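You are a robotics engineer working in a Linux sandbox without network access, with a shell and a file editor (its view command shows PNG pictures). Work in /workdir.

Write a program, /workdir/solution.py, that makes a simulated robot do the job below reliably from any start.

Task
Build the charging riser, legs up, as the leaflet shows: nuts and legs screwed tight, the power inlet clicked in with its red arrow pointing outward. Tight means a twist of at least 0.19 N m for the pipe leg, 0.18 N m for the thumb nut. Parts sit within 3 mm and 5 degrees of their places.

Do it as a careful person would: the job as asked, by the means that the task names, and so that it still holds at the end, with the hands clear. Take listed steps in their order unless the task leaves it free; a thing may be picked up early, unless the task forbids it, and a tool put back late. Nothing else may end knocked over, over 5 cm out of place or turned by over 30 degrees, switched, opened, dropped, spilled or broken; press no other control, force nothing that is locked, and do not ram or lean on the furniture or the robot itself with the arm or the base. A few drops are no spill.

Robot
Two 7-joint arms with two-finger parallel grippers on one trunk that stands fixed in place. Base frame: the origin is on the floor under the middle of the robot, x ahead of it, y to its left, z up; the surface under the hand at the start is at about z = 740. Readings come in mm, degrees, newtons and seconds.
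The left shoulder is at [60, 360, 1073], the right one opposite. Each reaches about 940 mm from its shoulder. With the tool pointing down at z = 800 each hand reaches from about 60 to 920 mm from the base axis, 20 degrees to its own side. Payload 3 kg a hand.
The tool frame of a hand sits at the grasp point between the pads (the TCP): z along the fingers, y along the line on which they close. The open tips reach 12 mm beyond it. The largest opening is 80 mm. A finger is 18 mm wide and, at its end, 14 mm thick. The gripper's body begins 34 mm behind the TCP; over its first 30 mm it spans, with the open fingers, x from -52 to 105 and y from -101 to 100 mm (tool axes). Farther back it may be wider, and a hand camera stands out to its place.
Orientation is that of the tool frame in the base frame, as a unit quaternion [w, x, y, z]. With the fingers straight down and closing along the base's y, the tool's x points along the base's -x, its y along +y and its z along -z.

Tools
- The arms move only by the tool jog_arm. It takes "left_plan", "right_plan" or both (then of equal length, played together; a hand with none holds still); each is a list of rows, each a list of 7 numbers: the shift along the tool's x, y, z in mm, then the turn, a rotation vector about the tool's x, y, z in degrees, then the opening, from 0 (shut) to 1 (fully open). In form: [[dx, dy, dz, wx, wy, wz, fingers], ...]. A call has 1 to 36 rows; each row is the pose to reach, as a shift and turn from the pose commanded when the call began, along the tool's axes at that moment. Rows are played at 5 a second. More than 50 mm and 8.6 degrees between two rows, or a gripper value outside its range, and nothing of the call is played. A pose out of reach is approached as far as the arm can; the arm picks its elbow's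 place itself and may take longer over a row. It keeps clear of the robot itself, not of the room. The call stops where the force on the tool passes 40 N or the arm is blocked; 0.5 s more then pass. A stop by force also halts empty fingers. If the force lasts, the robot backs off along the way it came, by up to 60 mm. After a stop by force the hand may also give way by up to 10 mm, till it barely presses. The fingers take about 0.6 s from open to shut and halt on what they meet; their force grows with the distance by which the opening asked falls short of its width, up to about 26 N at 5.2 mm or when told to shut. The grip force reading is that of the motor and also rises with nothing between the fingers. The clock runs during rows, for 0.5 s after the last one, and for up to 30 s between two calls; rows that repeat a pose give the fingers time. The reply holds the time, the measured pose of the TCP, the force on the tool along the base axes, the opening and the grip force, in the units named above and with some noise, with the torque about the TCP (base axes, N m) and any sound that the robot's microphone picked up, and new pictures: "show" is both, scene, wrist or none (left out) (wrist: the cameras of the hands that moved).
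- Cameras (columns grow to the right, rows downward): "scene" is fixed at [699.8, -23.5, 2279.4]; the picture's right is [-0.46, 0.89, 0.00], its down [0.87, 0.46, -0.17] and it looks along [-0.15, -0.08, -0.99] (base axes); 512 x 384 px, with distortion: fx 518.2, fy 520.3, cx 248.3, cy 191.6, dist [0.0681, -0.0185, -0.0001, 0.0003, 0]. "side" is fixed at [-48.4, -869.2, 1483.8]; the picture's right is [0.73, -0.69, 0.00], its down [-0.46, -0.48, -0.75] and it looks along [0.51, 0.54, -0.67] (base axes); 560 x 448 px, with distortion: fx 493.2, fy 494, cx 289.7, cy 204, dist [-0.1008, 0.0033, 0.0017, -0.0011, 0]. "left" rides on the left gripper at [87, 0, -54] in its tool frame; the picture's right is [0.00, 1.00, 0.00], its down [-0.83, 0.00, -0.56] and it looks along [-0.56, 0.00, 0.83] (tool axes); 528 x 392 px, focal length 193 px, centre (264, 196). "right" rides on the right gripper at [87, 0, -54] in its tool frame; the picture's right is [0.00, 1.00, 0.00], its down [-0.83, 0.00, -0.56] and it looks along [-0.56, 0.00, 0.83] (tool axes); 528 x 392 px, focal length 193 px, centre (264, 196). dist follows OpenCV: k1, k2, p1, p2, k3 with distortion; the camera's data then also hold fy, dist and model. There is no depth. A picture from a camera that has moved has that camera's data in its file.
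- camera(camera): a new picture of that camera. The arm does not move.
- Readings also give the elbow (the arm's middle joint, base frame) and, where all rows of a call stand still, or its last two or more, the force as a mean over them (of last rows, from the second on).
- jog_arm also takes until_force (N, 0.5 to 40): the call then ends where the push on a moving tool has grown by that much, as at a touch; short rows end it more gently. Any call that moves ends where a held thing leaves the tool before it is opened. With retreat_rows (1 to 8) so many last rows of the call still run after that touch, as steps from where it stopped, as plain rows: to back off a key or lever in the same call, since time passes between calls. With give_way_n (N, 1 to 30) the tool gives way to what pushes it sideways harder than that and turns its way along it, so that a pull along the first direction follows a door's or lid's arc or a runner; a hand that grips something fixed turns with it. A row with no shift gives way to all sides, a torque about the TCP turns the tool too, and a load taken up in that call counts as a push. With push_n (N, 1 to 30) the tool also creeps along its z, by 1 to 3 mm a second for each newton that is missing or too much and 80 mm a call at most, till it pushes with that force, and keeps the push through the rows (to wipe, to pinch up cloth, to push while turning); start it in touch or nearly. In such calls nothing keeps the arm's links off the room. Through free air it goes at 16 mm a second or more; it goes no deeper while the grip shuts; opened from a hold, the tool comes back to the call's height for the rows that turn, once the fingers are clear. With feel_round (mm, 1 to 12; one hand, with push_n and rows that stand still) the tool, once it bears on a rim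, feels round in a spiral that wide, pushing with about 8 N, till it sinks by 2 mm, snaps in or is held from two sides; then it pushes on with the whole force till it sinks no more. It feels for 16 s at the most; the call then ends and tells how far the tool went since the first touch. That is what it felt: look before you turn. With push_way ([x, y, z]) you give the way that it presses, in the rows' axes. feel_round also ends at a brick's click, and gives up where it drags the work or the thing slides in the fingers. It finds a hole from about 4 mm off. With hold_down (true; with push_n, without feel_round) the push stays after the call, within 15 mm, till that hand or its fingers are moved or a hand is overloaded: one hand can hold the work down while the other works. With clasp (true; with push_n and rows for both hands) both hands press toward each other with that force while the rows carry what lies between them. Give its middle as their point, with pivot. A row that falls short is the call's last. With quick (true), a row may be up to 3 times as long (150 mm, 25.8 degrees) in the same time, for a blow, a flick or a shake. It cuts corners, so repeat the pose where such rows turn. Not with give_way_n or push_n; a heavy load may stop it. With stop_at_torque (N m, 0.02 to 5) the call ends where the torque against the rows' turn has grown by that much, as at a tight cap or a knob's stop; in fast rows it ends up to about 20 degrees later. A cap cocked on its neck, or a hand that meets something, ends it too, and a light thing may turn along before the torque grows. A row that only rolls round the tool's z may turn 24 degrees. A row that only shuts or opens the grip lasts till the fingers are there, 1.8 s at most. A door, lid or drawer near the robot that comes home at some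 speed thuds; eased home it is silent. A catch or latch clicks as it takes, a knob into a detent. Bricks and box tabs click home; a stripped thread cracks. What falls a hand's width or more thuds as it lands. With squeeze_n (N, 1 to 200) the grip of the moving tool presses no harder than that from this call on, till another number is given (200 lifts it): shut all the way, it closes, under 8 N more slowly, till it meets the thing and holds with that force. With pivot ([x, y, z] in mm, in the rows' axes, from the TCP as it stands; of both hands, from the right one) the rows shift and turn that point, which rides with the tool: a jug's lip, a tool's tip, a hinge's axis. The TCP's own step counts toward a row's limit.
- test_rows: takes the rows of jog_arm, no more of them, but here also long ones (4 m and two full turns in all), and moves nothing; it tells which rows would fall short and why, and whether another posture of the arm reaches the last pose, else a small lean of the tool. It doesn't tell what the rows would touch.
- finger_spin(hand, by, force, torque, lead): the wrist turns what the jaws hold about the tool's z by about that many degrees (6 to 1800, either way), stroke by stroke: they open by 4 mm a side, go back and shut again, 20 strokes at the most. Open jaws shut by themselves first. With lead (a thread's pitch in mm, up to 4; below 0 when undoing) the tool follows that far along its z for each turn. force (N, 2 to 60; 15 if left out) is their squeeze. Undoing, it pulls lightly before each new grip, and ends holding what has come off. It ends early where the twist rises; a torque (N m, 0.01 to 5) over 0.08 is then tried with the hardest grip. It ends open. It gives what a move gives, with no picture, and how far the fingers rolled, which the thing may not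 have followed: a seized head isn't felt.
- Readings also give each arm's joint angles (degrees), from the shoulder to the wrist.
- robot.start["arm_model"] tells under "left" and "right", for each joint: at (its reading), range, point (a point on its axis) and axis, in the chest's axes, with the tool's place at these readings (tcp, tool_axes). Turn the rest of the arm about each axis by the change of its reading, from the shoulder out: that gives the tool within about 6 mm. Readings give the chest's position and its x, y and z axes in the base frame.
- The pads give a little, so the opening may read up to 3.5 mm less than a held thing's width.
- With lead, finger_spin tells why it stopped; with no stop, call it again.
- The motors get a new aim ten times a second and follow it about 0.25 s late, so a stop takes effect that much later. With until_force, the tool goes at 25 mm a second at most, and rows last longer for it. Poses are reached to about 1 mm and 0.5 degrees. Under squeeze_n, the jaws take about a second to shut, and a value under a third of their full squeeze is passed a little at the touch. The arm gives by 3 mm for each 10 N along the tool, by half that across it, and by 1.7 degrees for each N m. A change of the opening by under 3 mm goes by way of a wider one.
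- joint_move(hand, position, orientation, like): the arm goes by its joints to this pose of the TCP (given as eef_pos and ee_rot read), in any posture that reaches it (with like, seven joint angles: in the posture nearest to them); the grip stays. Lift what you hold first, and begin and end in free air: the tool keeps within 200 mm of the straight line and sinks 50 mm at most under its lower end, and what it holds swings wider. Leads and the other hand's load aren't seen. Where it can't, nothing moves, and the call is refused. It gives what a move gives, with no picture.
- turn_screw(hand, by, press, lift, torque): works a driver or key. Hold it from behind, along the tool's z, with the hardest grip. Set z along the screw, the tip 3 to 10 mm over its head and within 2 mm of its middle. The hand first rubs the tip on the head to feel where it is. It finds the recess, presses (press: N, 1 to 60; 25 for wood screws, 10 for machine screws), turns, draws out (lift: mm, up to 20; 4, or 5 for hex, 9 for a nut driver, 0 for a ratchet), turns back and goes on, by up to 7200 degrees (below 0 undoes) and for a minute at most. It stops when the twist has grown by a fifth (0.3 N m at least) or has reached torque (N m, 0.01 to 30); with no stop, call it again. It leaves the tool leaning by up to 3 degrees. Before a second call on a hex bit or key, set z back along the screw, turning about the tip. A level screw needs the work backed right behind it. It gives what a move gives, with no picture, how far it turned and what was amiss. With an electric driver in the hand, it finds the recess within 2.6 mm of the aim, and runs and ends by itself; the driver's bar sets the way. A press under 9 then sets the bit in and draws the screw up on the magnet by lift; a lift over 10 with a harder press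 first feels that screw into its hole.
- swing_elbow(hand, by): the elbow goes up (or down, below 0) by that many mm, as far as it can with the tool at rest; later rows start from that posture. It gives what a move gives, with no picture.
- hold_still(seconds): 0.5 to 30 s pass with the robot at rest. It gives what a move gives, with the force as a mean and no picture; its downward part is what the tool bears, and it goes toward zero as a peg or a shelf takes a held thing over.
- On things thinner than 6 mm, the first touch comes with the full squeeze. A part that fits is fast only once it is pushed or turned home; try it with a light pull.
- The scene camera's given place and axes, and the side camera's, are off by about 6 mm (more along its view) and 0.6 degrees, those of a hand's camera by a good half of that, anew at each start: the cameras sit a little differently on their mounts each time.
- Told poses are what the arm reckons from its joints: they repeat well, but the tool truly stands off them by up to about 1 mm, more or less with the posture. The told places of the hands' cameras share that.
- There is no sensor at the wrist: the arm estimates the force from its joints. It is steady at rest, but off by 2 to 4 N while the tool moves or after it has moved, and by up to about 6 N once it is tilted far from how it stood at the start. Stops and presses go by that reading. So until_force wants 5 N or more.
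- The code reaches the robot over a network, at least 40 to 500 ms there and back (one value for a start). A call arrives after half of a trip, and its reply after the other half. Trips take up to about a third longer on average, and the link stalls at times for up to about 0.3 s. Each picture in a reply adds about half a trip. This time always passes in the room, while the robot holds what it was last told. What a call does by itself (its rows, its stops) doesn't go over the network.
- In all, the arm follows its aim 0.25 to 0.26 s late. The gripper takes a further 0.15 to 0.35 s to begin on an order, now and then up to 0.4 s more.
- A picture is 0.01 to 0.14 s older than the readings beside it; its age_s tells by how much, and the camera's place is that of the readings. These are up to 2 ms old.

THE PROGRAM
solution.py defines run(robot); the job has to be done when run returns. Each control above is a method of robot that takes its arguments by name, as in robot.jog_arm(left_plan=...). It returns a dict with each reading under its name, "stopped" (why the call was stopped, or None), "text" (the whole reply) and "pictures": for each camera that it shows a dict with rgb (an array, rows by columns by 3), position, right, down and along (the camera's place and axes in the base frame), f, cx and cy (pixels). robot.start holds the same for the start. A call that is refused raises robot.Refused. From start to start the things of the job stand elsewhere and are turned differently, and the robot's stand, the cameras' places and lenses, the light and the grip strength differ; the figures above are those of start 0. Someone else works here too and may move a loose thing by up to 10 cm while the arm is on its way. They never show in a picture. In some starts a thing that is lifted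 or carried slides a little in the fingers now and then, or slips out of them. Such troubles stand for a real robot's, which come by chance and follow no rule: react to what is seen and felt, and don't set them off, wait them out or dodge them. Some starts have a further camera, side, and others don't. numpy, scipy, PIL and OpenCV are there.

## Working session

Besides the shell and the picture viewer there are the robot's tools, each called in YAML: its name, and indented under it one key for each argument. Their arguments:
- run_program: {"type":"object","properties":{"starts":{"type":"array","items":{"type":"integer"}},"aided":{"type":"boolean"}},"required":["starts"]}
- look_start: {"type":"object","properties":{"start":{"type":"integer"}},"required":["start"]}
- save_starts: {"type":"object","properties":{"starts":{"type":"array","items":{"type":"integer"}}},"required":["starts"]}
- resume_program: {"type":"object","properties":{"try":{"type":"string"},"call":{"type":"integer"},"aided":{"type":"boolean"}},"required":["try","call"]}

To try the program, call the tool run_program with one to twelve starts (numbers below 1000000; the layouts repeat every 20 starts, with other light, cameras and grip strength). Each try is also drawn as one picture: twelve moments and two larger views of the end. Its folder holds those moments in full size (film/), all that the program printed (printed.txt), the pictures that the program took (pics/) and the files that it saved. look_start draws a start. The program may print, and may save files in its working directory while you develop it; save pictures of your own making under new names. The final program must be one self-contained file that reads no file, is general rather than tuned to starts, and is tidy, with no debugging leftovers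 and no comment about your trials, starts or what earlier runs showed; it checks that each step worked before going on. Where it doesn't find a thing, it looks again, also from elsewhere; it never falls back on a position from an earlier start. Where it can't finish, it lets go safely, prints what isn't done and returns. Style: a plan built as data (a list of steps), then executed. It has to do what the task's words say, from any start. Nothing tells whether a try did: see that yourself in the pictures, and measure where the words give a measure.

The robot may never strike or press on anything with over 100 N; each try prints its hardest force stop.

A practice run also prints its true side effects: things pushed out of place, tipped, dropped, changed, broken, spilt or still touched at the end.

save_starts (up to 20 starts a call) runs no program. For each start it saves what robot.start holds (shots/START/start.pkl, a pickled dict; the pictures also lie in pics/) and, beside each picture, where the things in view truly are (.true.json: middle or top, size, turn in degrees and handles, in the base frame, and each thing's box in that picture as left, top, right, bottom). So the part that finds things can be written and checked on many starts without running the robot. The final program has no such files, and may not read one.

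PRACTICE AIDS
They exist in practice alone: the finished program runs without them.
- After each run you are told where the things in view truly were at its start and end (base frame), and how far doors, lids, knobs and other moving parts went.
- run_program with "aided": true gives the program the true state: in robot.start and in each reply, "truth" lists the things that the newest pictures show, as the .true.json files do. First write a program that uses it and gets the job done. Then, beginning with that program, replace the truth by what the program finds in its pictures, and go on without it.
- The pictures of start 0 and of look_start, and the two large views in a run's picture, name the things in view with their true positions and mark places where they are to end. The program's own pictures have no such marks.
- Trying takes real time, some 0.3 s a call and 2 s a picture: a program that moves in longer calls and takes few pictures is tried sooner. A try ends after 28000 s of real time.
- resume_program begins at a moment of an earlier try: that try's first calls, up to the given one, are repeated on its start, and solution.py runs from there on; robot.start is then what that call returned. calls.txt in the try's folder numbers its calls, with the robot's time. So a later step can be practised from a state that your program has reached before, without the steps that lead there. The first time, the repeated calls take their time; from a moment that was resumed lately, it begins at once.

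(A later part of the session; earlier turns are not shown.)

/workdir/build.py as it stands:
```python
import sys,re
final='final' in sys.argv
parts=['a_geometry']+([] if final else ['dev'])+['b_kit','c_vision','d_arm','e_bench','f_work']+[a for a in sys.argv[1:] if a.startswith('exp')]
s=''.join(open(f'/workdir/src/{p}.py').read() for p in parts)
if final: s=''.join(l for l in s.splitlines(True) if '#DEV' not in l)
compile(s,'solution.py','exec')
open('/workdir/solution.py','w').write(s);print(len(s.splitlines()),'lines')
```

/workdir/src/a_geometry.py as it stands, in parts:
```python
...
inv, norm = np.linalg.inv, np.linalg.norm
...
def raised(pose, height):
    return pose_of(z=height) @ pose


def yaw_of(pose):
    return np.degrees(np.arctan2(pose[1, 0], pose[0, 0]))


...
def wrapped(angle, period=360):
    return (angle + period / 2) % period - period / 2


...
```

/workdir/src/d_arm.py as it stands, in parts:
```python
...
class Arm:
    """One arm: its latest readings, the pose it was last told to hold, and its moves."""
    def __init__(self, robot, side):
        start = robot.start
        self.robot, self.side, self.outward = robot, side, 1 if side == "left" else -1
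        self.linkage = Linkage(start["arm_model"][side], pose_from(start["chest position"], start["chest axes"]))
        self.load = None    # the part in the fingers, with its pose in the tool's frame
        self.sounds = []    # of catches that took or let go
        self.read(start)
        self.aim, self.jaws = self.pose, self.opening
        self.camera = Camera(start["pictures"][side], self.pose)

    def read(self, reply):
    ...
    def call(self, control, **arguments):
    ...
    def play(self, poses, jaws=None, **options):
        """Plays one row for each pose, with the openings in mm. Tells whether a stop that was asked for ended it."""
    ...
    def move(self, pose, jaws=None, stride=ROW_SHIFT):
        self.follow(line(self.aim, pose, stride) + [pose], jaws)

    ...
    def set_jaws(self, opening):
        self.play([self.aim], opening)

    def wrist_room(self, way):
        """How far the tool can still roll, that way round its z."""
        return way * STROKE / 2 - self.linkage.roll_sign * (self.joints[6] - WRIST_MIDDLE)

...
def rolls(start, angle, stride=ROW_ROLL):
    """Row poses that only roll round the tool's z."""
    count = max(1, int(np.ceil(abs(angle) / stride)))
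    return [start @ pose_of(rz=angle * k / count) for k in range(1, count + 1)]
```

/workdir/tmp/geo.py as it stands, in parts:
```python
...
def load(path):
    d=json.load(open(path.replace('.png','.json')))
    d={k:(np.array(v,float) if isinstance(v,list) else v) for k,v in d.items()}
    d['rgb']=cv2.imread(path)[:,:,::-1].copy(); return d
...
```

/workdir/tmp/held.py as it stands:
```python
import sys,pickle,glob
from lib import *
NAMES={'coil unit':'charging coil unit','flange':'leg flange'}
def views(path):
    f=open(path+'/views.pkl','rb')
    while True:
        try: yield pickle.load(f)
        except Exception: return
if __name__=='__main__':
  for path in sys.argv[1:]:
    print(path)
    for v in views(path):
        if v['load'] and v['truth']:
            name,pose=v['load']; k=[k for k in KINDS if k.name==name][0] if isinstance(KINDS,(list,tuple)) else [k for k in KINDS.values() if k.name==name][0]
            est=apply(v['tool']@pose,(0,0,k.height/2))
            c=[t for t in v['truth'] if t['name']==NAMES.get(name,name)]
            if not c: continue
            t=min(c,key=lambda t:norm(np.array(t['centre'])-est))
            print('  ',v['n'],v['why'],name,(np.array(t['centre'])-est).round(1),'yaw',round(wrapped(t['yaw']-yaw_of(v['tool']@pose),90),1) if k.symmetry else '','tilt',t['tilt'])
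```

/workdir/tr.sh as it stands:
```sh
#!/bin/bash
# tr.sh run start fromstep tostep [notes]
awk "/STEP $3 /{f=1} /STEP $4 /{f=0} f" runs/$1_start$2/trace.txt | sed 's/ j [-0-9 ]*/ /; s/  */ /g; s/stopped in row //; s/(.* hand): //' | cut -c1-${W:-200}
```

View /workdir/runs/013_start30/film.png

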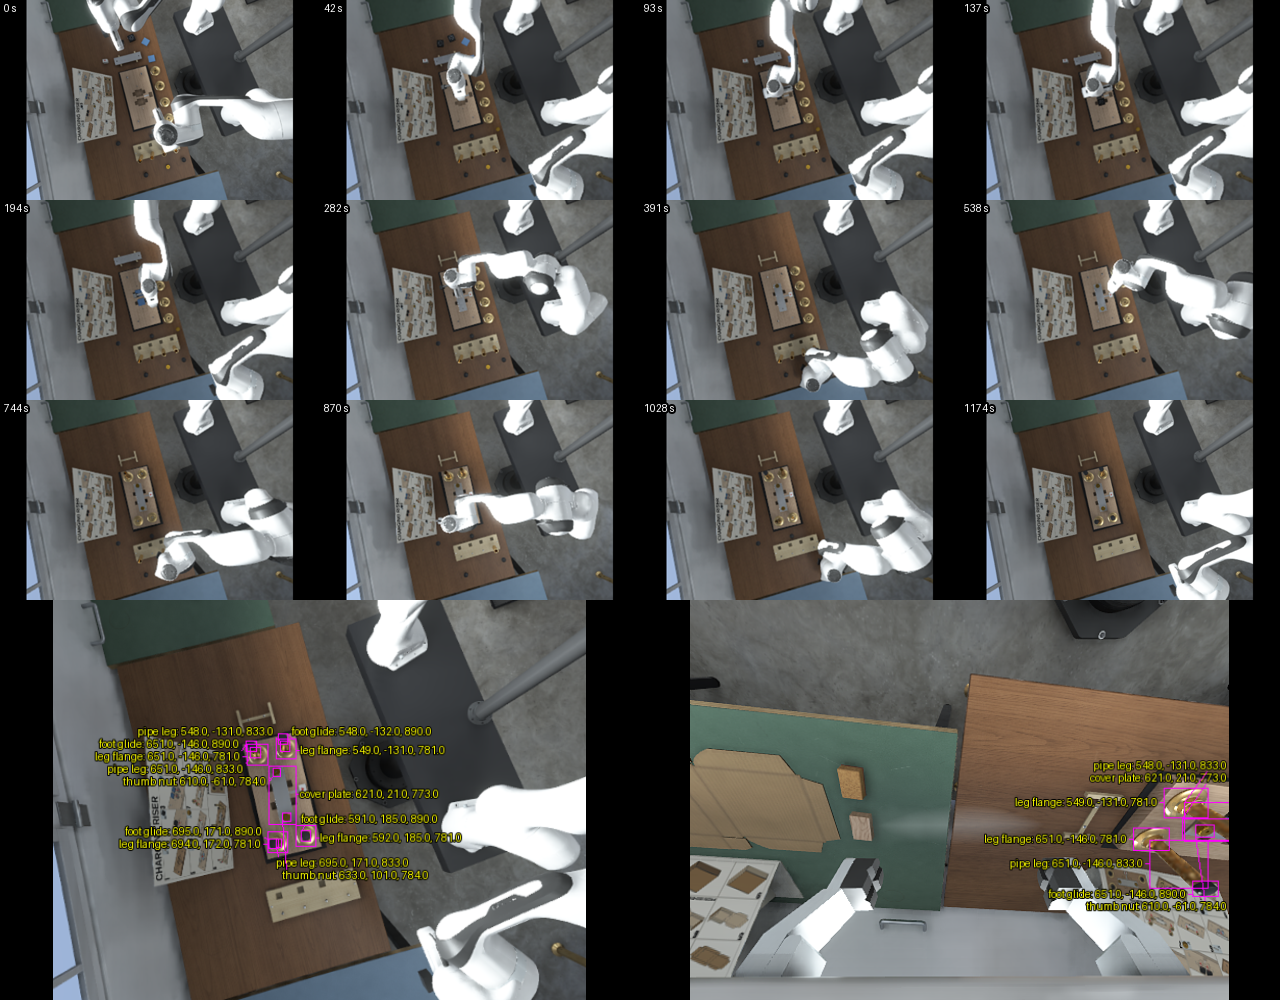

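```bash
cd /workdir && W=150 ./tr.sh 013 30 6 7 | tail -52; for s in 39 21 23 24 27 30 33 36 38; do echo "== $s"; awk '/STEP/{if(l)print st,l; st=$4; l=""} /## stroke/{l=l" "$3($5=="True"?"!":"")} END{if(l)print st,l}' runs/013_start$s/trace.txt; done
```

```text
166 282.2 l jog n=14 stop_=0.28 617.0 -63.2 794.8 y173.6 t0.1 F -1 -1 1 tw-0.21 o27.3 
## stroke 261 671 False [-0.1 0.14]
167 283.4 l jog n=1 618.3 -62.8 796.0 y173.6 t0.1 F 0 2 0 tw-0.09 o34.4 
168 286.3 l jog n=12 618.6 -62.7 796.1 y74.6 t0.5 F 1 0 -2 tw-0.31 o34.4 
169 290.1 l jog n=14 stop_=0.28 616.8 -63.5 794.6 y173.1 t0.2 F -4 0 2 tw-0.17 o26.9 
## stroke 262 932 False [-0.3 -0.16]
170 291.6 l jog n=1 618.2 -62.9 794.7 y173.6 t0.2 F 0 0 0 tw-0.24 o34.9 
171 294.5 l jog n=12 618.6 -62.4 795.0 y74.2 t0.5 F 1 1 0 tw-0.28 o34.9 
172 298.1 l jog n=14 stop_=0.28 616.4 -63.2 794.2 y173.2 t0.3 F -3 -3 1 tw-0.09 o27.3 
## stroke 261 1193 False [-0.7 0.14]
173 299.6 l jog n=1 616.4 -63.2 794.1 y173.2 t0.3 F 1 0 0 tw-0.04 o35.3 
174 302.6 l jog n=12 618.8 -62.3 794.9 y75.7 t0.4 F 1 1 0 tw-0.27 o35.3 
175 306.2 l jog n=14 stop_=0.28 616.3 -63.5 794.0 y173.5 t0.2 F -6 1 0 tw-0.20 o27.3 
## stroke 262 1455 False [-0.8 -0.16]
176 307.8 l jog n=1 616.2 -63.5 794.0 y173.3 t0.2 F 1 0 -2 tw-0.23 o35.5 
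177 310.9 l jog n=12 618.2 -62.3 793.4 y75.5 t0.3 F -1 2 0 tw0.01 o35.5 
178 314.4 l jog n=14 stop_=0.28 616.6 -63.3 792.4 y174.4 t0.3 F -2 -2 2 tw-0.14 o26.9 
## stroke 261 1716 False [-0.5 0.04]
179 315.6 l jog n=1 618.4 -62.7 792.8 y174.7 t0.3 F 0 1 0 tw-0.01 o34.9 
180 318.7 l jog n=12 618.0 -62.4 793.0 y75.2 t0.2 F 0 0 0 tw-0.19 o34.9 
181 322.5 l jog n=14 stop_=0.28 617.0 -63.4 791.8 y174.3 t0.3 F -2 0 -1 tw-0.03 o27.3 
## stroke 261 1977 False [-0.1 -0.06]
182 323.9 l jog n=1 618.5 -62.9 792.8 y174.5 t0.3 F 1 0 -1 tw-0.09 o35.3 
183 327.0 l jog n=12 618.5 -62.4 792.5 y75.3 t0.3 F 0 1 0 tw-0.22 o35.3 
184 330.8 l jog n=14 stop_=0.28 616.6 -63.6 791.2 y174.2 t0.3 F -2 -1 1 tw-0.21 o27.5 
## stroke 261 2239 False [-0.5 -0.26]
185 331.9 l jog n=1 617.8 -63.0 791.0 y174.6 t0.5 F 0 -1 0 tw-0.23 o34.4 
186 334.9 l jog n=12 618.3 -61.9 791.7 y75.8 t0.3 F -1 0 0 tw-0.18 o34.4 
187 339.1 l jog n=14 stop_=0.28 618.5 -63.6 791.2 y174.2 t0.3 F 0 -4 -2 tw-0.06 o27.5 
## stroke 262 2500 False [ 1.4 -0.26]
188 340.3 l jog n=1 618.8 -62.5 791.0 y174.0 t0.4 F -1 0 -1 tw-0.24 o34.4 
189 343.3 l jog n=12 617.8 -62.5 791.8 y76.9 t0.2 F 0 -3 1 tw-0.11 o34.4 
190 347.4 l jog n=14 stop_=0.28 618.6 -63.2 791.1 y174.0 t0.4 F 2 -2 0 tw-0.14 o27.5 
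## stroke 263 2763 False [1.5 0.14]
191 348.6 l jog n=1 618.9 -62.4 791.2 y174.0 t0.4 F 1 -1 -1 tw-0.23 o34.4 
192 351.6 l jog n=12 617.9 -62.5 790.5 y77.0 t0.4 F 0 0 -1 tw-0.10 o34.4 
193 354.8 l jog n=14 stop_=0.2 616.8 -63.9 790.9 y-55.2 t0.1 F 0 -1 0 tw-0.07 o27.3 10 the torque grew by the amount asked; 
## stroke 132 2895 True [-0.3 -0.56]
194 355.9 l jog n=1 616.8 -63.9 790.9 y-55.2 t0.1 F 0 -1 0 tw-0.23 o35.1 
195 357.8 l jog n=6 617.1 -64.7 791.0 y82.1 t0.2 F -1 -1 0 tw-0.47 o35.1 
196 362.9 l jog n=14 stop_=0.2 618.1 -63.3 790.9 y-175.1 t0.0 F 2 0 0 tw-0.17 o27.3 14 the torque grew by the amount asked; 
## stroke 257 3152 True [1. 0.04]
197 364.1 l jog n=1 617.0 -62.9 790.7 y-175.6 t0.0 F 0 0 -2 tw-0.33 o35.1 
198 366.9 l jog n=11 617.5 -63.2 790.5 y77.7 t0.3 F -1 0 -1 tw-0.18 o35.1 
199 371.1 l jog n=14 stop_=0.2 617.5 -63.0 790.9 y174.5 t0.1 F -1 1 -1 tw-0.05 o27.5 
## stroke 263 3416 False [0.4 0.34]
## NOT TIGHT
200 372.3 l jog n=1 617.5 -63.0 791.0 y174.5 t0.1 F 0 1 -1 tw-0.18 o41.6 
201 373.6 l jog n=4 617.2 -63.6 845.8 y174.5 t0.1 F 0 1 -1 tw-0.16 o41.6 
202 view 52 seat
## board [ 0.82 0.52 -0.23 0. 0. -0.79] 0.94
## seated? [-0.47 -0.25 -0. ] 0.9 z 0.6 0.84 colour 1.00 match 0.84
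== 39
thumb  112 256 257 258 257 258 259 259 259 24! 11!
thumb  145 246 246 247 246 247 246 246 245 85! 19!
pipe  160 250 252 252 188! 15!
pipe  150 262 263 263 172! 2!
pipe  132 252 253 252 208! 11!
pipe  132 249 249 249 222! 9!
== 21
thumb  158 248 249 246 247 246 247 247 247 84! 35!
== 23
thumb  127 236 238 237 236 236 236 237 237 236 138! 247! 31!
thumb  190 255 255 255 255 252 253 253 241! 35!
pipe  148 259 261 260 176! 2!
pipe  151 251 252 251 194! 33!
pipe  138 253 253 253 210! 24!
pipe  139 262 262 262 180! 12!
== 24
thumb  126 237 239 239 239 238 239 239 239 239 238 238 61! 84! 25!
thumb  161 239 240 241 242 241 241 241 241 125! 4!
pipe  158 258 258 258 162! 3!
pipe  144 250 250 249 214! 5!
pipe  147 250 250 252 195! 6!
pipe  146 256 255 256 175! 20!
== 27
thumb  121! 237 237 239 118! 253 238 238 83! 257 164! 20!
thumb  160 245 245 245 246 246 245 245 246 106! 2!
pipe  147 260 260 206! 233! 5!
pipe  138 271 271 271 164! 4!
pipe  146 251 251 252 221! 2!
pipe  151 259 259 258 174! 4!
== 30
thumb  160 250 261 262 261 262 261 261 261 262 263 132! 257! 263
thumb  159 241 241 242 242 242 242 241 241 241 241 241 69! 259 4! 222!
pipe  153 259 259 259 212! 215! 2!
pipe  155 250 251 252 251 26! 96! 90! 89! 5!
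pipe  144 250 250 250 241! 32!
pipe  137 257 257 257 208! 68! 14!
== 33
thumb  124 239 242 241 241 242 242 241 242 160! 24!
thumb  171 245 246 246 246 246 246 246 245 112! 4!
pipe  149 249 251 250 222! 11!
pipe  144 253 253 252 200! 18!
pipe  152 250 251 251 201! 11!
pipe  151 254 254 255 194! 17!
== 36
thumb  151 243 242 242 242 242 243 244 242 243 63! 232! 246 3! 33!
thumb  126 249 250 250 251 250 252 251 252 120! 263 250 11! 27!
pipe  132 252 254 254 208! 16!
pipe  133 250 250 250 232! 15!
pipe  136 249 249 248 223! 3!
pipe  157 244 245 249 244! 5!
== 38
thumb  160 251 253 253 253 253 252 252 253 17! 6!
thumb  168 243 243 244 244 245 244 244 244 96! 3!
pipe  146 256 256 256 194! 3!
pipe  142 252 253 254 204! 3!
pipe  132 249 251 252 221! 7!
pipe  128 252 252 252 222! 6!
```

```bash
cd /workdir/tmp && python - <<'E'
from held import *
for s in (30,38,24,33):
    seen=[]
    for v in views(f'../runs/013_start{s}'):
        t=[x for x in v['truth'] or [] if 'nut' in x['name'] or 'inlet' in x['name']]
        if t: seen.append((v['n'],v['why'],[(x['name'][:9],x['centre'],x.get('size'),x['yaw']) for x in t]))
    print(s,len(seen)); 
    for q in seen[:2]+seen[-2:]: print('  ',q)
print(v['truth'][0])
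E
cat ../src/explib.py ../src/exp5.py
```

```text
30 0
38 0
24 0
33 0
{'name': 'leg flange', 'centre': [689.0, 125.0, 781.0], 'size': [72.0, 72.0, 20.0], 'yaw': -88.0, 'tilt': 0, 'foot_top_z': [771.0, 791.0]}
import numpy as np, cv2, pickle, time
from scipy.spatial.transform import Rotation as Rot
np.set_printoptions(precision=2,suppress=True,linewidth=200)
DOWN=np.diag([-1.,1,-1])
def Rz(a): return Rot.from_euler('z',a,degrees=True).as_matrix()
def Ry(a): return Rot.from_euler('y',a,degrees=True).as_matrix()
def down(yaw=0,pitch=0): return Rz(yaw)@Ry(-pitch)@DOWN
CAM=np.array([87.,0,-54])
class Arm:
    def __init__(s,robot,name):
        s.robot=robot;s.name=name;s.take(robot.start);s.cp,s.cR=s.p.copy(),s.R.copy();s.grip=min(1,s.opening/80)
    def take(s,r):
        s.last=r;s.p=np.array(r[s.name+'_eef_pos'],float);q=r[s.name+'_ee_rot']
        s.R=Rot.from_quat([q[1],q[2],q[3],q[0]]).as_matrix();s.opening=r[s.name+'_opening'];s.F=np.array(r[s.name+'_force'])
    def sync(s): s.cp,s.cR=s.p.copy(),s.R.copy()
    def say(s,tag=''):
        r=s.last;n=s.name
        extra=[l for l in r['text'].split('\n') if not l.startswith(('left_','right_','chest','time_s','left joints','right joints'))]
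        print(tag,n,'t',r['time_s'],'p',s.p,'err',s.p-s.cp,np.degrees(Rot.from_matrix(s.R@s.cR.T).as_rotvec()),'F',r[n+'_force'],'T',r[n+'_ft_torque'],'o',s.opening,r[n+'_grasp_force'],'j',np.round(r[n+'_joint angles']).astype(int) if tag.startswith('grip') else '',extra or '')
    def move(s,p=None,R=None,grip=None,step=40,hold=0,tag='',**kw):
        p=s.cp if p is None else np.array(p,float);R=s.cR if R is None else R
        if grip is not None:s.grip=grip
        d=s.cR.T@(p-s.cp);w=np.degrees(Rot.from_matrix(s.cR.T@R).as_rotvec())
        n=max(1,int(np.ceil(max(np.linalg.norm(d)/step,np.linalg.norm(w)/8))))
        rows=[[*map(float,d*k/n),*map(float,w*k/n),float(s.grip)] for k in list(range(1,n+1))+[n]*hold]
        r=s.robot.jog_arm(**{s.name+'_plan':rows},**kw);s.take(r);s.cp,s.cR=p,R
        s.say(tag)
        if r['stopped'] or 'push_n' in kw or 'give_way_n' in kw: s.sync()
        return r
    def look(s):
        return s.robot.camera(camera=s.name)['pictures'][s.name]


def run(robot):
    arm = Arm(robot, "right")
    def go(tag, poses, **o):
        stopped = arm.play(poses, **o)
        e = arm.pose - arm.aim
        note(tag, "err", e[:3, 3], vector_of(arm.pose @ inv(arm.aim))[3:], "z %.1f" % arm.pose[2, 3], arm.joints, arm.force)
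        return stopped
    for x, y, yaw in ((525, -255, 84), (640, -40, 120)):
        goal = pose_of(x, y, 900, rz=yaw) @ FINGERS_DOWN
        go("over", line(arm.aim, goal) + [goal])
        go("stay", [goal] * 3)
        go("down", line(goal, raised(goal, -45)) + [raised(goal, -45)])
        go("stay", [arm.aim] * 3)
        for k in range(6): go("x.3", [pose_of(0.3) @ arm.aim])
        for k in range(6): go("y.3", [pose_of(0, 0.3) @ arm.aim])
        for k in range(6): go("z-.5", [raised(arm.aim, -0.5)])
        for k in range(4): go("z-1.5", [raised(arm.aim, -1.5)])
        for k in range(3): go("z-4.5", [raised(arm.aim, -4.5)])
        for stride in (4.5, 2.5, 1.5, 1):
            go("up", [raised(arm.aim, 18)] * 2)
            go("feel%g" % stride, line(arm.aim, raised(arm.aim, -9), stride), until_force=8)
            go("feel%g" % stride, line(arm.aim, raised(arm.aim, -9), stride), until_force=8)
        for k in range(4): go("yaw.3", [arm.aim @ pose_of(rz=0.3)])
        for k in range(3):
            a = arm.aim
            go("wiggle", [raised(a, 2), a, a])
        go("up", line(arm.aim, goal) + [goal])
    goal = pose_of(590, -140, 900, rz=84) @ FINGERS_DOWN
    arm.jaws = 0
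    go("over", line(arm.aim, goal) + [goal])
    top = raised(goal, -110)
    go("down", line(goal, top) + [top])
    for stride, force in ((1, 8), (2, 8), (3, 8), (1, 20), (1, 28)):
        line_ = arm.aim
        s = go("touch %g %g" % (stride, force), line(arm.aim, raised(arm.aim, -24), stride), until_force=force)
        note("  lateral", (arm.pose - line_)[:2, 3], s)
        arm.aim = raised(line_, arm.pose[2, 3] - line_[2, 3])
        go("stay", [arm.aim] * 3)
        go("back", [top] * 3)
    print(robot.test_rows(right_plan=[[0, 300, -100, 0, 0, 0, 1], [300, 300, -100, 0, 0, 0, 1], [250, 450, -100, 0, 0, 0, 1]]))
```

```bash
cd /workdir && cat > src/exp6.py <<'E'


def run(robot):
    arm = Arm(robot, "left")
    width = arm.opening
    print("grasp force", robot.start["left_grasp_force"], width)
    def stroke(shut, torque, stride, angle):
        arm.set_jaws(width + 8)
        arm.play(rolls(arm.aim, arm.wrist_room(-1) + 20))
        if shut:
            arm.set_jaws(0)
        before, t0 = arm.pose, arm.twist
        stopped = arm.play(rolls(arm.aim, angle, stride), stop_at_torque=torque)
        return "%s%d(%.2f>%.2f)" % ("!" if stopped else "", wrapped(yaw_of(inv(before) @ arm.pose) - 150) + 150, t0, arm.twist)
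    for stride, angle in ((23.5, 200), (5, 100)):
        for torque in (0.04, 0.08, 0.12, 0.16):
            print("free", stride, torque, *[stroke(False, torque, stride, angle) for _ in range(5)])
        for torque in (0.16, 0.2, 0.24, 0.28, 0.32):
            print("shut", stride, torque, *[stroke(True, torque, stride, angle) for _ in range(5)])
    for torque in (0.15, 0.18, 0.2, 0.22, 0.25, 0.3, 0.4):
        arm.set_jaws(width + 8)
        arm.play(rolls(arm.aim, arm.wrist_room(-1) + 60))
        r = arm.call("finger_spin", hand="left", by=60, torque=torque, lead=0.01, force=60)
        arm.aim = arm.pose
        print("spin", torque, r["time_s"], [l for l in r["text"].split("\n") if not l.startswith(("left_", "right_", "chest", "time_s", "left joints", "right joints"))], [k for k in r if k not in robot.start])
E
python build.py exp6
```

```text
1287 lines
```

resume_program:
  try: "013_start30"
  call: 199
  aided: true

```text
start 30: the program crashed; ended at 371 s after 0 calls; force stops 0; side effects: riser nut0 is still touched; picture: runs/014_start30/film.png
truly, at the start (base frame, mm): leg flange middle [488.0, 232.0, 750.0], turned -102.0 degrees; foot glide middle [774.0, 527.0, 754.0], turned 98.0 degrees; leg flange middle [471.0, 113.0, 750.0], turned -95.0 degrees; foot glide middle [647.0, 301.0, 754.0], turned -132.0 degrees; leg flange middle [462.0, -13.0, 750.0], turned -99.0 degrees; foot glide middle [882.0, 264.0, 754.0], turned 172.0 degrees; leg flange middle [453.0, -129.0, 750.0], turned -96.0 degrees; foot glide middle [497.0, 529.0, 754.0], turned 113.0 degrees; charging coil unit middle [622.0, -412.0, 747.0], turned -108.0 degrees; foam pad middle [446.0, -224.0, 744.0], turned -99.0 degrees; charging coil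 unit middle [531.0, -422.0, 747.0], turned 3.0 degrees; foam pad middle [442.0, -359.0, 744.0], turned -141.0 degrees; cover plate middle [610.0, -285.0, 754.0], turned -6.0 degrees; pipe leg middle [528.0, 428.0, 817.0], turned -96.0 degrees; pipe leg middle [606.0, 420.0, 817.0], turned -96.0 degrees; pipe leg middle [684.0, 412.0, 817.0], turned -96.0 degrees
truly, at the end (base frame, mm): leg flange middle [488.0, 232.0, 750.0], turned -102.0 degrees; foot glide middle [774.0, 527.0, 754.0], turned 98.0 degrees; leg flange middle [471.0, 113.0, 750.0], turned -95.0 degrees; foot glide middle [647.0, 301.0, 754.0], turned -132.0 degrees; leg flange middle [462.0, -13.0, 750.0], turned -99.0 degrees; foot glide middle [882.0, 264.0, 754.0], turned 172.0 degrees; leg flange middle [453.0, -129.0, 750.0], turned -96.0 degrees; foot glide middle [497.0, 529.0, 754.0], turned 113.0 degrees; foam pad middle [622.0, -15.0, 766.0], turned -97.0 degrees; cover plate middle [627.0, 20.0, 773.0], turned 83.0 degrees; pipe leg middle [528.0, 428.0, 817.0], turned -96.0 degrees; pipe leg middle [606.0, 420.0, 817.0], turned -96.0 degrees; pipe leg middle [684.0, 412.0, 817.0], turned -96.0 degrees; pipe leg middle [761.0, 403.0, 817.0], turned -96.0 degrees; thumb nut middle [617.0, -63.0, 784.0], turned -7.0 degrees; thumb nut middle [616.0, 535.0, 748.0], turned 159.0 degrees
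Traceback (most recent call last):
  File "solution.py", line 1266, in run
    arm = Arm(robot, "left")
  File "solution.py", line 540, in __init__
    self.camera = Camera(start["pictures"][side], self.pose)
                         ~~~~~~~~~~~~~~~~~^^^^^^
KeyError: 'left'
```

```bash
cd /workdir && cat >> src/dev.py <<'E'
def resumed(robot):
    for side in ("left", "right"):
        robot.start.setdefault("pictures", {})[side] = robot.camera(camera=side)["pictures"][side]
    if "arm_model" not in robot.start:
        print("no arm model", list(robot.start))
E
sed -i 's/^    arm = Arm(robot, "left")/    resumed(robot)\n    arm = Arm(robot, "left")/' src/exp6.py && python - <<'E'
import pickle
d=pickle.load(open('/workdir/shots/0/start.pkl','rb'))
s=open('/workdir/src/dev.py').read()
s=s.replace('''        print("no arm model", list(robot.start))''','''        robot.start["arm_model"] = %r'''%(d['arm_model'],))
open('/workdir/src/dev.py','w').write(s)
E
python build.py exp6; tail -c 600 src/dev.py
```

```text
1293 lines
164.0], [6.0, 174.0], [-164.0, 164.0], [-33.0, 179.0], [-209.0, 119.0]], 'point': [[60.0, -360.0, 0.0], [60.0, -360.0, 0.0], [16.0, -350.6, 312.8], [96.1, -366.7, 324.5], [442.5, -436.5, 153.1], [442.5, -436.5, 153.1], [528.8, -454.0, 46.2]], 'axis': [[0.0, 0.0, 1.0], [0.2082, 0.9781, 0.0], [-0.1393, 0.0296, 0.9898], [0.1968, 0.9804, -0.0017], [0.7724, -0.1561, -0.6157], [0.1981, 0.9802, 0.0], [0.001, -0.0002, -1.0]], 'slides': [False, False, False, False, False, False, False], 'tcp': [528.9, -454.0, -53.8], 'tool_axes': [[-1.0, 0.001, -0.001], [0.001, 1.0, -0.0002], [0.001, -0.0002, -1.0]]}}
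```

resume_program:
  try: "013_start30"
  call: 199
  aided: true

```text
start 30: the program ran to its end; ended at 1088 s after 343 calls; force stops 0; side effects: none; picture: runs/015_start30/film.png
truly, at the start (base frame, mm): leg flange middle [488.0, 232.0, 750.0], turned -102.0 degrees; foot glide middle [774.0, 527.0, 754.0], turned 98.0 degrees; leg flange middle [471.0, 113.0, 750.0], turned -95.0 degrees; foot glide middle [647.0, 301.0, 754.0], turned -132.0 degrees; leg flange middle [462.0, -13.0, 750.0], turned -99.0 degrees; foot glide middle [882.0, 264.0, 754.0], turned 172.0 degrees; leg flange middle [453.0, -129.0, 750.0], turned -96.0 degrees; foot glide middle [497.0, 529.0, 754.0], turned 113.0 degrees; charging coil unit middle [622.0, -412.0, 747.0], turned -108.0 degrees; foam pad middle [446.0, -224.0, 744.0], turned -99.0 degrees; charging coil unit middle [531.0, -422.0, 747.0], turned 3.0 degrees; foam pad middle [442.0, -359.0, 744.0], turned -141.0 degrees; cover plate middle [610.0, -285.0, 754.0], turned -6.0 degrees; pipe leg middle [528.0, 428.0, 817.0], turned -96.0 degrees; pipe leg middle [606.0, 420.0, 817.0], turned -96.0 degrees; pipe leg middle [684.0, 412.0, 817.0], turned -96.0 degrees
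truly, at the end (base frame, mm): leg flange middle [488.0, 232.0, 750.0], turned -102.0 degrees; foot glide middle [774.0, 527.0, 754.0], turned 98.0 degrees; leg flange middle [471.0, 113.0, 750.0], turned -95.0 degrees; foot glide middle [647.0, 301.0, 754.0], turned -132.0 degrees; leg flange middle [462.0, -13.0, 750.0], turned -99.0 degrees; foot glide middle [882.0, 264.0, 754.0], turned 172.0 degrees; leg flange middle [453.0, -129.0, 750.0], turned -96.0 degrees; foot glide middle [497.0, 529.0, 754.0], turned 113.0 degrees; charging coil unit middle [633.0, 50.0, 754.0], turned -100.0 degrees; foam pad middle [622.0, -14.0, 766.0], turned -100.0 degrees; charging coil unit middle [622.0, -15.0, 754.0], turned 80.0 degrees; foam pad middle [633.0, 51.0, 766.0], turned -100.0 degrees; cover plate middle [628.0, 18.0, 773.0], turned 80.0 degrees; pipe leg middle [528.0, 428.0, 817.0], turned -96.0 degrees; pipe leg middle [606.0, 420.0, 817.0], turned -96.0 degrees; pipe leg middle [684.0, 412.0, 817.0], turned -96.0 degrees
23) !118(-0.28>-0.09) !28(0.02>-0.11) 200(-0.05>-0.42) !93(-0.17>-0.23)
shut 23.5 0.2 !65(-0.13>-0.03) 199(-0.21>-0.11) !30(0.03>-0.08) 200(-0.25>0.07) 200(-0.03>-0.15)
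shut 23.5 0.24 200(-0.05>-0.24) 200(-0.29>-0.27) 200(0.00>-0.33) 200(-0.21>0.01) 200(-0.12>-0.20)
shut 23.5 0.28 200(-0.27>-0.08) 200(-0.13>-0.16) 200(-0.29>-0.34) 200(-0.33>-0.16) 199(-0.18>-0.26)
shut 23.5 0.32 200(-0.15>-0.11) 200(-0.17>-0.07) 199(-0.35>-0.15) 199(-0.27>-0.07) 200(-0.19>-0.38)
free 5 0.04 100(-0.31>-0.08) 100(-0.26>-0.27) 100(-0.30>-0.19) 100(-0.12>-0.14) 100(-0.24>-0.09)
free 5 0.08 100(-0.04>-0.21) 100(-0.15>-0.19) 100(-0.22>-0.16) 100(-0.41>-0.24) 100(-0.38>-0.11)
free 5 0.12 100(-0.13>-0.02) 100(-0.07>-0.10) 100(-0.20>-0.19) 100(-0.20>-0.14) 100(-0.19>-0.23)
free 5 0.16 100(-0.30>-0.19) 100(-0.22>-0.14) 100(-0.39>0.04) 100(-0.21>-0.21) 100(-0.20>-0.26)
shut 5 0.16 !8(-0.28>0.10) !42(-0.27>-0.05) !12(-0.28>-0.24) !40(-0.29>0.02) !71(-0.03>0.07)
shut 5 0.2 !10(-0.15>0.07) 99(-0.31>-0.15) !9(-0.24>-0.04) !11(-0.16>-0.13) 99(-0.25>-0.10)
shut 5 0.24 !12(-0.28>-0.11) 99(-0.15>0.01) !13(-0.21>-0.10) 99(-0.21>0.27) 98(-0.22>-0.13)
shut 5 0.28 99(-0.42>-0.02) !39(-0.26>-0.38) 99(-0.18>0.11) 99(-0.28>0.03) 99(-0.29>-0.08)
shut 5 0.32 99(-0.31>0.04) 99(-0.17>-0.03) 99(-0.18>-0.04) 99(-0.29>-0.04) 99(-0.35>0.12)
spin 0.15 1001.6 ['fingers rolled: 60.0', 'strokes: 1'] ['left_mean force', 'right_mean force', 'fingers rolled', 'strokes']
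spin 0.18 1016.3 ['fingers rolled: 1.0', 'strokes: 2', 'stopped: the twist at the wrist rose to the torque asked for'] ['left_mean force', 'right_mean force', 'fingers rolled', 'strokes']
spin 0.2 1031.4 ['fingers rolled: 2.0', 'strokes: 2', 'stopped: the twist at the wrist rose to the torque asked for'] ['left_mean force', 'right_mean force', 'fingers rolled', 'strokes']
spin 0.22 1045.9 ['fingers rolled: 2.0', 'strokes: 2', 'stopped: the twist at the wrist rose to the torque asked for'] ['left_mean force', 'right_mean force', 'fingers rolled', 'strokes']
spin 0.25 1061.6 ['fingers rolled: 1.0', 'strokes: 2', 'stopped: the twist at the wrist rose to the torque asked for'] ['left_mean force', 'right_mean force', 'fingers rolled', 'strokes']
spin 0.3 1071.0 ['fingers rolled: 60.0', 'strokes: 1'] ['left_mean force', 'right_mean force', 'fingers rolled', 'strokes']
spin 0.4 1088.0 ['fingers rolled: 36.0', 'strokes: 2', 'stopped: the twist at the wrist rose to the torque asked for'] ['left_mean force', 'right_mean force', 'fingers rolled', 'strokes']
```

```bash
cd /workdir && head -7 runs/015_start30/printed.txt; tail -12 runs/015_start30/trace.txt | cut -c1-150; W=150 ./tr.sh 013 38 12 13 | tail -22
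```

```text
grasp force 26.4 27.5
free 23.5 0.04 200(-0.35>-0.20) 200(-0.14>-0.21) 201(-0.16>-0.20) 200(-0.16>-0.11) 200(-0.12>-0.11)
free 23.5 0.08 200(-0.18>-0.04) 200(-0.35>-0.12) 200(-0.14>-0.06) 200(-0.35>-0.26) 200(-0.30>-0.16)
free 23.5 0.12 201(-0.22>-0.22) 201(-0.27>-0.12) 200(-0.18>-0.28) 201(-0.14>-0.05) 200(-0.29>-0.15)
free 23.5 0.16 201(-0.07>-0.22) 201(-0.08>-0.04) 200(-0.05>-0.16) 200(-0.27>-0.20) 200(-0.36>-0.02)
shut 23.5 0.16 200(-0.04>-0.23) !118(-0.28>-0.09) !28(0.02>-0.11) 200(-0.05>-0.42) !93(-0.17>-0.23)
shut 23.5 0.2 !65(-0.13>-0.03) 199(-0.21>-0.11) !30(0.03>-0.08) 200(-0.25>0.07) 200(-0.03>-0.15)
330 1032.6 l jog n=1 614.8 -63.6 788.5 y22.8 t0.2 F 0 0 0 tw-0.10 o35.7 j -98 -74 117 85 70 66 29
331 1033.3 l jog n=1 614.8 -63.6 788.5 y24.2 t0.2 F 0 -1 -1 tw-0.12 o35.7 j -98 -74 117 85 70 66 30
332 1045.9 l fin by=60 torqu=0.22 lead=0.01 force=60 615.1 -63.5 788.4 y22.6 t0.2 F 0 -2 -1 tw-0.07 o41.8 j -98 -74 117 85 70 66 28 fingers rolled: 2.
333 1047.6 l jog n=1 615.1 -63.5 788.4 y22.6 t0.2 F 0 -2 -2 tw-0.04 o35.7 j -98 -74 117 85 70 66 28
334 1048.3 l jog n=1 615.1 -63.5 788.5 y24.2 t0.2 F -2 -2 -1 tw-0.15 o35.7 j -98 -74 117 85 70 66 30
335 1061.6 l fin by=60 torqu=0.25 lead=0.01 force=60 615.6 -63.5 788.2 y22.5 t0.2 F 2 0 0 tw-0.16 o41.8 j -98 -74 117 85 70 66 28 fingers rolled: 1.0 
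336 1062.7 l jog n=1 615.6 -63.5 788.2 y22.5 t0.2 F 2 0 0 tw-0.16 o35.7 j -98 -74 117 85 70 66 28
337 1063.5 l jog n=1 615.5 -63.5 788.2 y24.1 t0.2 F 1 1 1 tw-0.25 o35.7 j -98 -74 117 85 70 66 30
338 1071.0 l fin by=60 torqu=0.3 lead=0.01 force=60 615.2 -64.7 788.0 y-35.7 t0.2 F 1 1 -1 tw-0.17 o41.8 j -100 -71 121 85 65 63 -29 fingers rolled: 6
339 1072.2 l jog n=1 615.2 -64.7 788.0 y-35.7 t0.2 F 1 1 -1 tw-0.17 o35.7 j -100 -71 121 85 65 63 -29
340 1073.4 l jog n=3 615.3 -64.3 788.6 y23.3 t0.0 F 0 0 1 tw-0.30 o35.7 j -98 -74 117 85 70 66 29
341 1088.0 l fin by=60 torqu=0.4 lead=0.01 force=60 614.7 -64.1 787.9 y-11.8 t0.2 F 0 -1 -1 tw-0.25 o42.0 j -99 -72 119 85 67 64 -5 fingers rolled: 36
## stroke 256 402 False [-0.36 0.74]
348 639.8 r jog n=1 610.3 -244.9 881.1 y-70.5 t0.1 F 2 -1 -1 tw0.10 o34.2 
349 642.6 r jog n=11 611.7 -244.5 881.0 y-174.3 t0.1 F 0 0 -1 tw-0.09 o34.2 
350 646.2 r jog n=13 stop_=0.28 611.1 -245.4 879.6 y-70.6 t0.1 F 1 -3 -1 tw0.16 o26.7 
## stroke 256 659 False [-0.26 0.74]
351 647.5 r jog n=1 611.0 -244.9 879.7 y-70.6 t0.1 F -1 0 -1 tw0.04 o33.6 
352 650.3 r jog n=11 610.5 -245.1 880.1 y-174.3 t0.1 F 1 0 -1 tw0.06 o33.6 
353 653.9 r jog n=13 stop_=0.28 611.0 -245.4 878.9 y-70.0 t0.1 F 2 -2 1 tw-0.07 o25.8 
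## stroke 256 915 False [-0.36 0.74]
354 655.2 r jog n=1 610.5 -244.8 879.1 y-69.4 t0.1 F 0 -1 1 tw0.03 o33.9 
355 658.0 r jog n=11 610.8 -243.7 878.8 y-174.5 t0.1 F 0 0 1 tw0.11 o33.9 
356 661.4 r jog n=13 stop_=0.28 609.7 -245.4 878.1 y-8.3 t0.1 F -4 -2 1 tw-0.20 o26.1 12 the torque grew by the amount asked; 
## stroke 194 1108 True [-1.66 0.74]
357 662.8 r jog n=1 611.4 -245.2 878.3 y-7.7 t0.1 F 0 0 -1 tw0.07 o34.2 
358 665.2 r jog n=9 611.0 -244.9 878.8 y-170.8 t0.4 F 0 -1 0 tw-0.02 o34.2 
359 666.9 r jog n=13 stop_=0.28 611.5 -245.2 878.4 y-173.5 t0.2 F 1 0 0 tw0.03 o26.7 4 the torque grew by the amount asked; 
## stroke 3 1111 True [0.14 0.94]
360 668.1 r jog n=1 611.5 -245.2 878.4 y-173.5 t0.2 F 0 0 -1 tw0.04 o40.5 
361 669.5 r jog n=4 610.7 -245.3 933.5 y-173.5 t0.2 F 0 0 0 tw0.01 o40.5 
362 view 86 seat
## board [-0.79 0.77 0.43 0. 0. -0.15] 1.0
## seated? [ 1.14 0.34 -0. ] 0.76 z -1.4 0.79 colour 0.94 match 0.74
```

```bash
cd /workdir && cat > src/exp6.py <<'E'


def run(robot):
    resumed(robot)
    arm = Arm(robot, "left")
    width = arm.opening
    def stroke(torque, stride, angle, first=0):
        arm.set_jaws(width + 8)
        arm.play(rolls(arm.aim, arm.wrist_room(-1) + 20 + first))
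        arm.set_jaws(0)
        before, t0, o = arm.pose, arm.twist, arm.opening
        stopped = arm.play(rolls(arm.aim, angle, stride), stop_at_torque=torque)
        return "%s%d(%.2f o%.1f)" % ("!" if stopped else "", wrapped(yaw_of(inv(before) @ arm.pose) - 150) + 150, arm.twist + 0.16, o)
    def spin(torque, by):
        arm.set_jaws(width + 8)
        arm.play(rolls(arm.aim, arm.wrist_room(-1) + 60))
        z = arm.aim[2, 3]
        r = arm.call("finger_spin", hand="left", by=by, torque=torque, force=60)
        arm.aim = arm.pose
        arm.move(raised(arm.aim, z - arm.aim[2, 3]))
        return "%s%d" % ("!" * bool(r["stopped"]), r["fingers rolled"])
    for torque in (0.04, 0.08, 0.12):
        print("loose", torque, *[stroke(torque, 5, 60) for _ in range(4)])
    print("loose spin", *[spin(0.1, 40) for _ in range(4)])
    for k in range(6):
        arm.set_jaws(width + 8)
        arm.move(raised(arm.aim, max(791.0, 793.5 - 0.7 * k) - arm.aim[2, 3]))
        print(stroke(0.12, 23.5, 240), end=" ")
    print()
    for z in (791, 789.8):
        arm.set_jaws(width + 8)
        arm.move(raised(arm.aim, z - arm.aim[2, 3]))
        for stride, angle in ((2, 24), (0.7, 12)):
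            for torque in (0.2, 0.25, 0.3):
                print(z, stride, torque, *[stroke(torque, stride, angle, 7 * k) for k in range(4)])
E
python build.py exp6
```

```text
1302 lines
```

resume_program:
  try: "013_start30"
  call: 166
  aided: true

```text
start 30: the program ran to its end; ended at 781 s after 298 calls; force stops 0; side effects: riser nut0 is still touched; picture: runs/016_start30/film.png
truly, at the start (base frame, mm): leg flange middle [488.0, 232.0, 750.0], turned -102.0 degrees; foot glide middle [774.0, 527.0, 754.0], turned 98.0 degrees; leg flange middle [471.0, 113.0, 750.0], turned -95.0 degrees; foot glide middle [647.0, 301.0, 754.0], turned -132.0 degrees; leg flange middle [462.0, -13.0, 750.0], turned -99.0 degrees; foot glide middle [882.0, 264.0, 754.0], turned 172.0 degrees; leg flange middle [453.0, -129.0, 750.0], turned -96.0 degrees; foot glide middle [497.0, 529.0, 754.0], turned 113.0 degrees; charging coil unit middle [622.0, -412.0, 747.0], turned -108.0 degrees; foam pad middle [446.0, -224.0, 744.0], turned -99.0 degrees; charging coil unit middle [531.0, -422.0, 747.0], turned 3.0 degrees; foam pad middle [442.0, -359.0, 744.0], turned -141.0 degrees; cover plate middle [610.0, -285.0, 754.0], turned -6.0 degrees; pipe leg middle [528.0, 428.0, 817.0], turned -96.0 degrees; pipe leg middle [606.0, 420.0, 817.0], turned -96.0 degrees; pipe leg middle [684.0, 412.0, 817.0], turned -96.0 degrees
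truly, at the end (base frame, mm): leg flange middle [488.0, 232.0, 750.0], turned -102.0 degrees; foot glide middle [774.0, 527.0, 754.0], turned 98.0 degrees; leg flange middle [471.0, 113.0, 750.0], turned -95.0 degrees; foot glide middle [647.0, 301.0, 754.0], turned -132.0 degrees; leg flange middle [462.0, -13.0, 750.0], turned -99.0 degrees; foot glide middle [882.0, 264.0, 754.0], turned 172.0 degrees; leg flange middle [453.0, -129.0, 750.0], turned -96.0 degrees; foot glide middle [497.0, 529.0, 754.0], turned 113.0 degrees; charging coil unit middle [630.0, 51.0, 754.0], turned -96.0 degrees; foam pad middle [622.0, -15.0, 766.0], turned -96.0 degrees; charging coil unit middle [623.0, -14.0, 754.0], turned 84.0 degrees; foam pad middle [630.0, 52.0, 766.0], turned -96.0 degrees; cover plate middle [626.0, 19.0, 773.0], turned 84.0 degrees; pipe leg middle [528.0, 428.0, 817.0], turned -96.0 degrees; pipe leg middle [606.0, 420.0, 817.0], turned -96.0 degrees; pipe leg middle [684.0, 412.0, 817.0], turned -96.0 degrees
loose 0.04 !16(0.10 o27.5) 60(0.00 o27.3) 59(-0.11 o27.3) 60(-0.01 o27.3)
loose 0.08 60(0.10 o27.3) 60(-0.01 o26.9) 59(-0.02 o26.7) 59(0.04 o26.7)
loose 0.12 60(0.03 o26.7) 60(-0.03 o26.7) 60(-0.03 o26.7) 60(-0.07 o26.7)
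loose spin 40 40 40 40
240(0.05 o27.3) 240(0.16 o27.1) 240(-0.04 o26.9) !138(0.26 o26.9) !0(0.10 o27.3) !153(-0.06 o27.3) 
791 2 0.2 !20(0.05 o27.3) !16(-0.08 o27.5) !10(0.03 o27.3) !3(0.36 o26.9)
791 2 0.25 23(0.17 o27.3) 23(0.03 o27.5) 23(-0.05 o27.3) 23(-0.09 o26.9)
791 2 0.3 23(-0.07 o27.1) 23(0.22 o27.3) 23(0.15 o27.3) !11(0.25 o27.1)
791 0.7 0.2 !1(0.18 o27.1) 12(-0.01 o27.3) 11(0.06 o27.3) !6(0.30 o27.1)
791 0.7 0.25 12(-0.06 o27.1) 11(0.17 o27.3) 11(0.02 o27.3) 11(0.22 o27.1)
791 0.7 0.3 11(-0.02 o26.9) 11(0.13 o27.3) 11(-0.05 o27.5) !8(0.20 o27.3)
789.8 2 0.2 !0(0.20 o26.9) 23(0.34 o27.3) !14(-0.11 o27.5) !7(0.10 o27.3)
789.8 2 0.25 24(-0.25 o26.9) 23(0.33 o27.3) !23(0.14 o27.5) 23(-0.10 o27.3)
789.8 2 0.3 23(0.05 o26.9) 23(0.21 o27.3) 23(0.15 o27.5) 23(0.20 o27.3)
789.8 0.7 0.2 !0(0.11 o26.9) 12(0.09 o27.1) 12(-0.04 o27.5) 11(0.15 o27.3)
789.8 0.7 0.25 11(-0.12 o26.9) 11(0.08 o27.1) 11(0.08 o27.3) !11(0.14 o27.3)
789.8 0.7 0.3 11(0.02 o26.9) 11(0.22 o27.1) 11(0.04 o27.3) 11(0.21 o27.3)
```

```bash
cd /workdir && W=130 ./tr.sh 013 27 6 7 | grep -v "jog n=1 \|n=1[012] [0-9]" | tail -42; W=130 ./tr.sh 013 27 12 13 | grep -v "jog n=1 \|n=1[012] [0-9]" | tail -22
```

```text
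## height [-0.15 -0.08 0.15 0. 0. 0. ] 0.83
184 296.8 r jog n=11 until=8 454.2 149.3 756.5 y90.0 t0.2 F 0 0 0 tw0.25 o45.4 
186 view 58 pick_up
## gripped [-0.05 0.04 -0.09 0.16 -0. 0. ] 0.9
187 299.8 r jog n=3 454.8 149.4 786.3 y90.0 t0.2 F 0 0 -2 tw0.14 o27.0 
189 view 59 check_load
## load [-3.91 -0.11 2.7 -0. 1.06 -0. ] 0.97 -0.1 0.77 
## board [0.08 0.32 0.04 0. 0. 0.1 ] 0.99
190 304.4 r jog n=3 518.1 -213.3 806.3 y64.1 t0.3 F 0 -1 -1 tw0.01 o27.0 
191 306.1 r jog n=6 until=8 518.0 -212.9 798.8 y64.1 t0.3 F 0 0 0 tw0.10 o26.7 6 TOUCH; 
## touch gap 7.2 rest 6.5 entry 12.3 [0 0 0]
192 309.0 r jog n=8 stop_=0.28 518.2 -213.9 798.3 y-56.9 t0.3 F 0 -1 0 tw0.35 o26.7 8 the torque grew by the amount asked; 
## stroke 121 121 True [ 0.43 -0.8 ]
195 316.5 r jog n=13 stop_=0.28 517.5 -213.4 798.0 y-40.9 t0.0 F -1 4 -1 tw0.11 o27.2 
## stroke 237 358 False [-0.27 -0.3 ]
198 324.4 r jog n=13 stop_=0.28 517.4 -213.2 797.2 y-40.0 t0.0 F -4 1 -1 tw0.24 o26.7 
## stroke 237 596 False [-0.37 -0.1 ]
201 333.4 r jog n=13 stop_=0.28 517.5 -213.5 796.9 y-40.9 t0.1 F -2 3 -1 tw-0.08 o26.7 
## stroke 239 835 False [-0.27 -0.4 ]
204 340.6 r jog n=13 stop_=0.28 517.6 -214.1 796.4 y78.6 t0.2 F 1 0 -2 tw0.33 o26.7 8 the torque grew by the amount asked; 
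## stroke 118 953 True [-0.17 -1. ]
206 343.6 r jog n=6 517.8 -214.0 796.8 y-145.4 t0.2 F 0 0 -1 tw-0.00 o34.7 
207 348.7 r jog n=13 stop_=0.28 518.0 -214.2 795.8 y-38.5 t0.3 F -2 2 2 tw-0.10 o27.3 
## stroke 253 1206 False [ 0.23 -1.1 ]
210 356.7 r jog n=13 stop_=0.28 517.3 -213.7 794.4 y-41.1 t0.0 F -2 5 -1 tw0.25 o26.7 
## stroke 238 1444 False [-0.47 -0.6 ]
213 365.7 r jog n=13 stop_=0.28 517.7 -213.8 794.2 y-41.3 t0.2 F 0 1 0 tw0.22 o26.7 
## stroke 238 1682 False [-0.07 -0.7 ]
216 372.5 r jog n=13 stop_=0.28 517.9 -214.2 793.9 y112.2 t0.2 F 0 1 0 tw0.09 o26.7 7 the torque grew by the amount asked; 
## stroke 83 1765 True [ 0.13 -1.1 ]
218 375.3 r jog n=5 517.9 -213.9 794.1 y-141.6 t0.5 F 0 1 -1 tw0.14 o34.7 
219 379.2 r jog n=13 stop_=0.28 517.6 -214.0 792.7 y-38.6 t0.3 F -2 5 1 tw0.19 o27.3 
## stroke 257 2022 False [-0.17 -0.9 ]
222 386.5 r jog n=13 stop_=0.28 517.6 -214.3 792.2 y30.2 t0.5 F 0 2 -1 tw0.13 o26.7 11 the torque grew by the amount asked; 
## stroke 164 2186 True [-0.17 -1.2 ]
224 389.8 r jog n=8 517.7 -214.3 792.3 y-154.3 t0.7 F 0 1 -1 tw0.23 o34.7 
225 391.7 r jog n=13 stop_=0.28 517.7 -214.1 792.2 y-174.7 t0.6 F 0 0 -2 tw0.19 o27.2 5 the torque grew by the amount asked; 
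## stroke 20 2207 True [-0.07 -1. ]
227 394.5 r jog n=4 517.3 -214.3 847.1 y-174.7 t0.6 F 0 1 -1 tw0.13 o41.1 
228 view 60 seat
## board [ 0.13 -0.78 -0.21 0. 0. 0.14] 1.0
## seated? [-0.39 -0.28 -0. ] 0.83 z 0.3 0.77 colour 1.00 match 0.85
## load [-4.93 -0.18 2.81 0. 1.23 0. ] 0.88 -0.17 0.73 
## board [ 0.41 0.56 0.03 0. 0. -0.17] 1.0
357 644.9 r jog n=3 561.8 -295.4 898.5 y59.5 t0.1 F 0 0 -2 tw0.26 o26.4 
358 647.1 r jog n=9 until=8 561.9 -296.2 882.5 y59.3 t0.1 F -1 1 -2 tw0.23 o26.4 8 TOUCH; 
## touch gap 5.3 rest 5 entry 19.5 [0 0 0]
359 649.9 r jog n=9 stop_=0.28 562.1 -295.3 881.9 y-87.6 t0.1 F -1 1 -4 tw0.11 o26.3 
## stroke 147 147 False [-0.34 0.47]
362 657.9 r jog n=14 stop_=0.28 562.4 -295.5 881.0 y-83.1 t0.1 F 0 0 -1 tw0.24 o25.9 
## stroke 260 407 False [-0.04 0.27]
365 666.9 r jog n=14 stop_=0.28 562.4 -295.4 880.0 y-83.2 t0.1 F -1 1 -1 tw-0.00 o26.7 
## stroke 260 668 False [-0.04 0.37]
368 675.7 r jog n=14 stop_=0.28 562.4 -295.5 878.9 y-28.6 t0.1 F 0 1 -1 tw0.22 o26.7 12 the torque grew by the amount asked; 
## stroke 206 873 True [-0.04 0.27]
370 679.4 r jog n=9 562.5 -295.0 879.0 y-179.8 t0.3 F 0 0 -1 tw0.25 o34.6 
371 683.2 r jog n=14 stop_=0.28 561.6 -295.6 878.0 y-53.0 t0.3 F 1 -1 1 tw-0.35 o25.9 14 the torque grew by the amount asked; 
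## stroke 233 1107 True [-0.84 0.17]
374 688.6 r jog n=14 stop_=0.28 561.2 -296.0 878.0 y174.4 t0.4 F 0 1 0 tw0.20 o26.5 4 the torque grew by the amount asked; 
## stroke 5 1112 True [-1.24 -0.23]
376 691.1 r jog n=4 560.9 -295.9 933.5 y174.6 t0.3 F 0 0 -2 tw0.15 o40.6 
377 view 90 seat
## board [-0.39 -0.32 0.71 0. 0. -0.01] 1.0
## seated? [ 0.94 -0.07 -0. ] 0.86 z -1.2 0.88 colour 1.00 match 0.76
```

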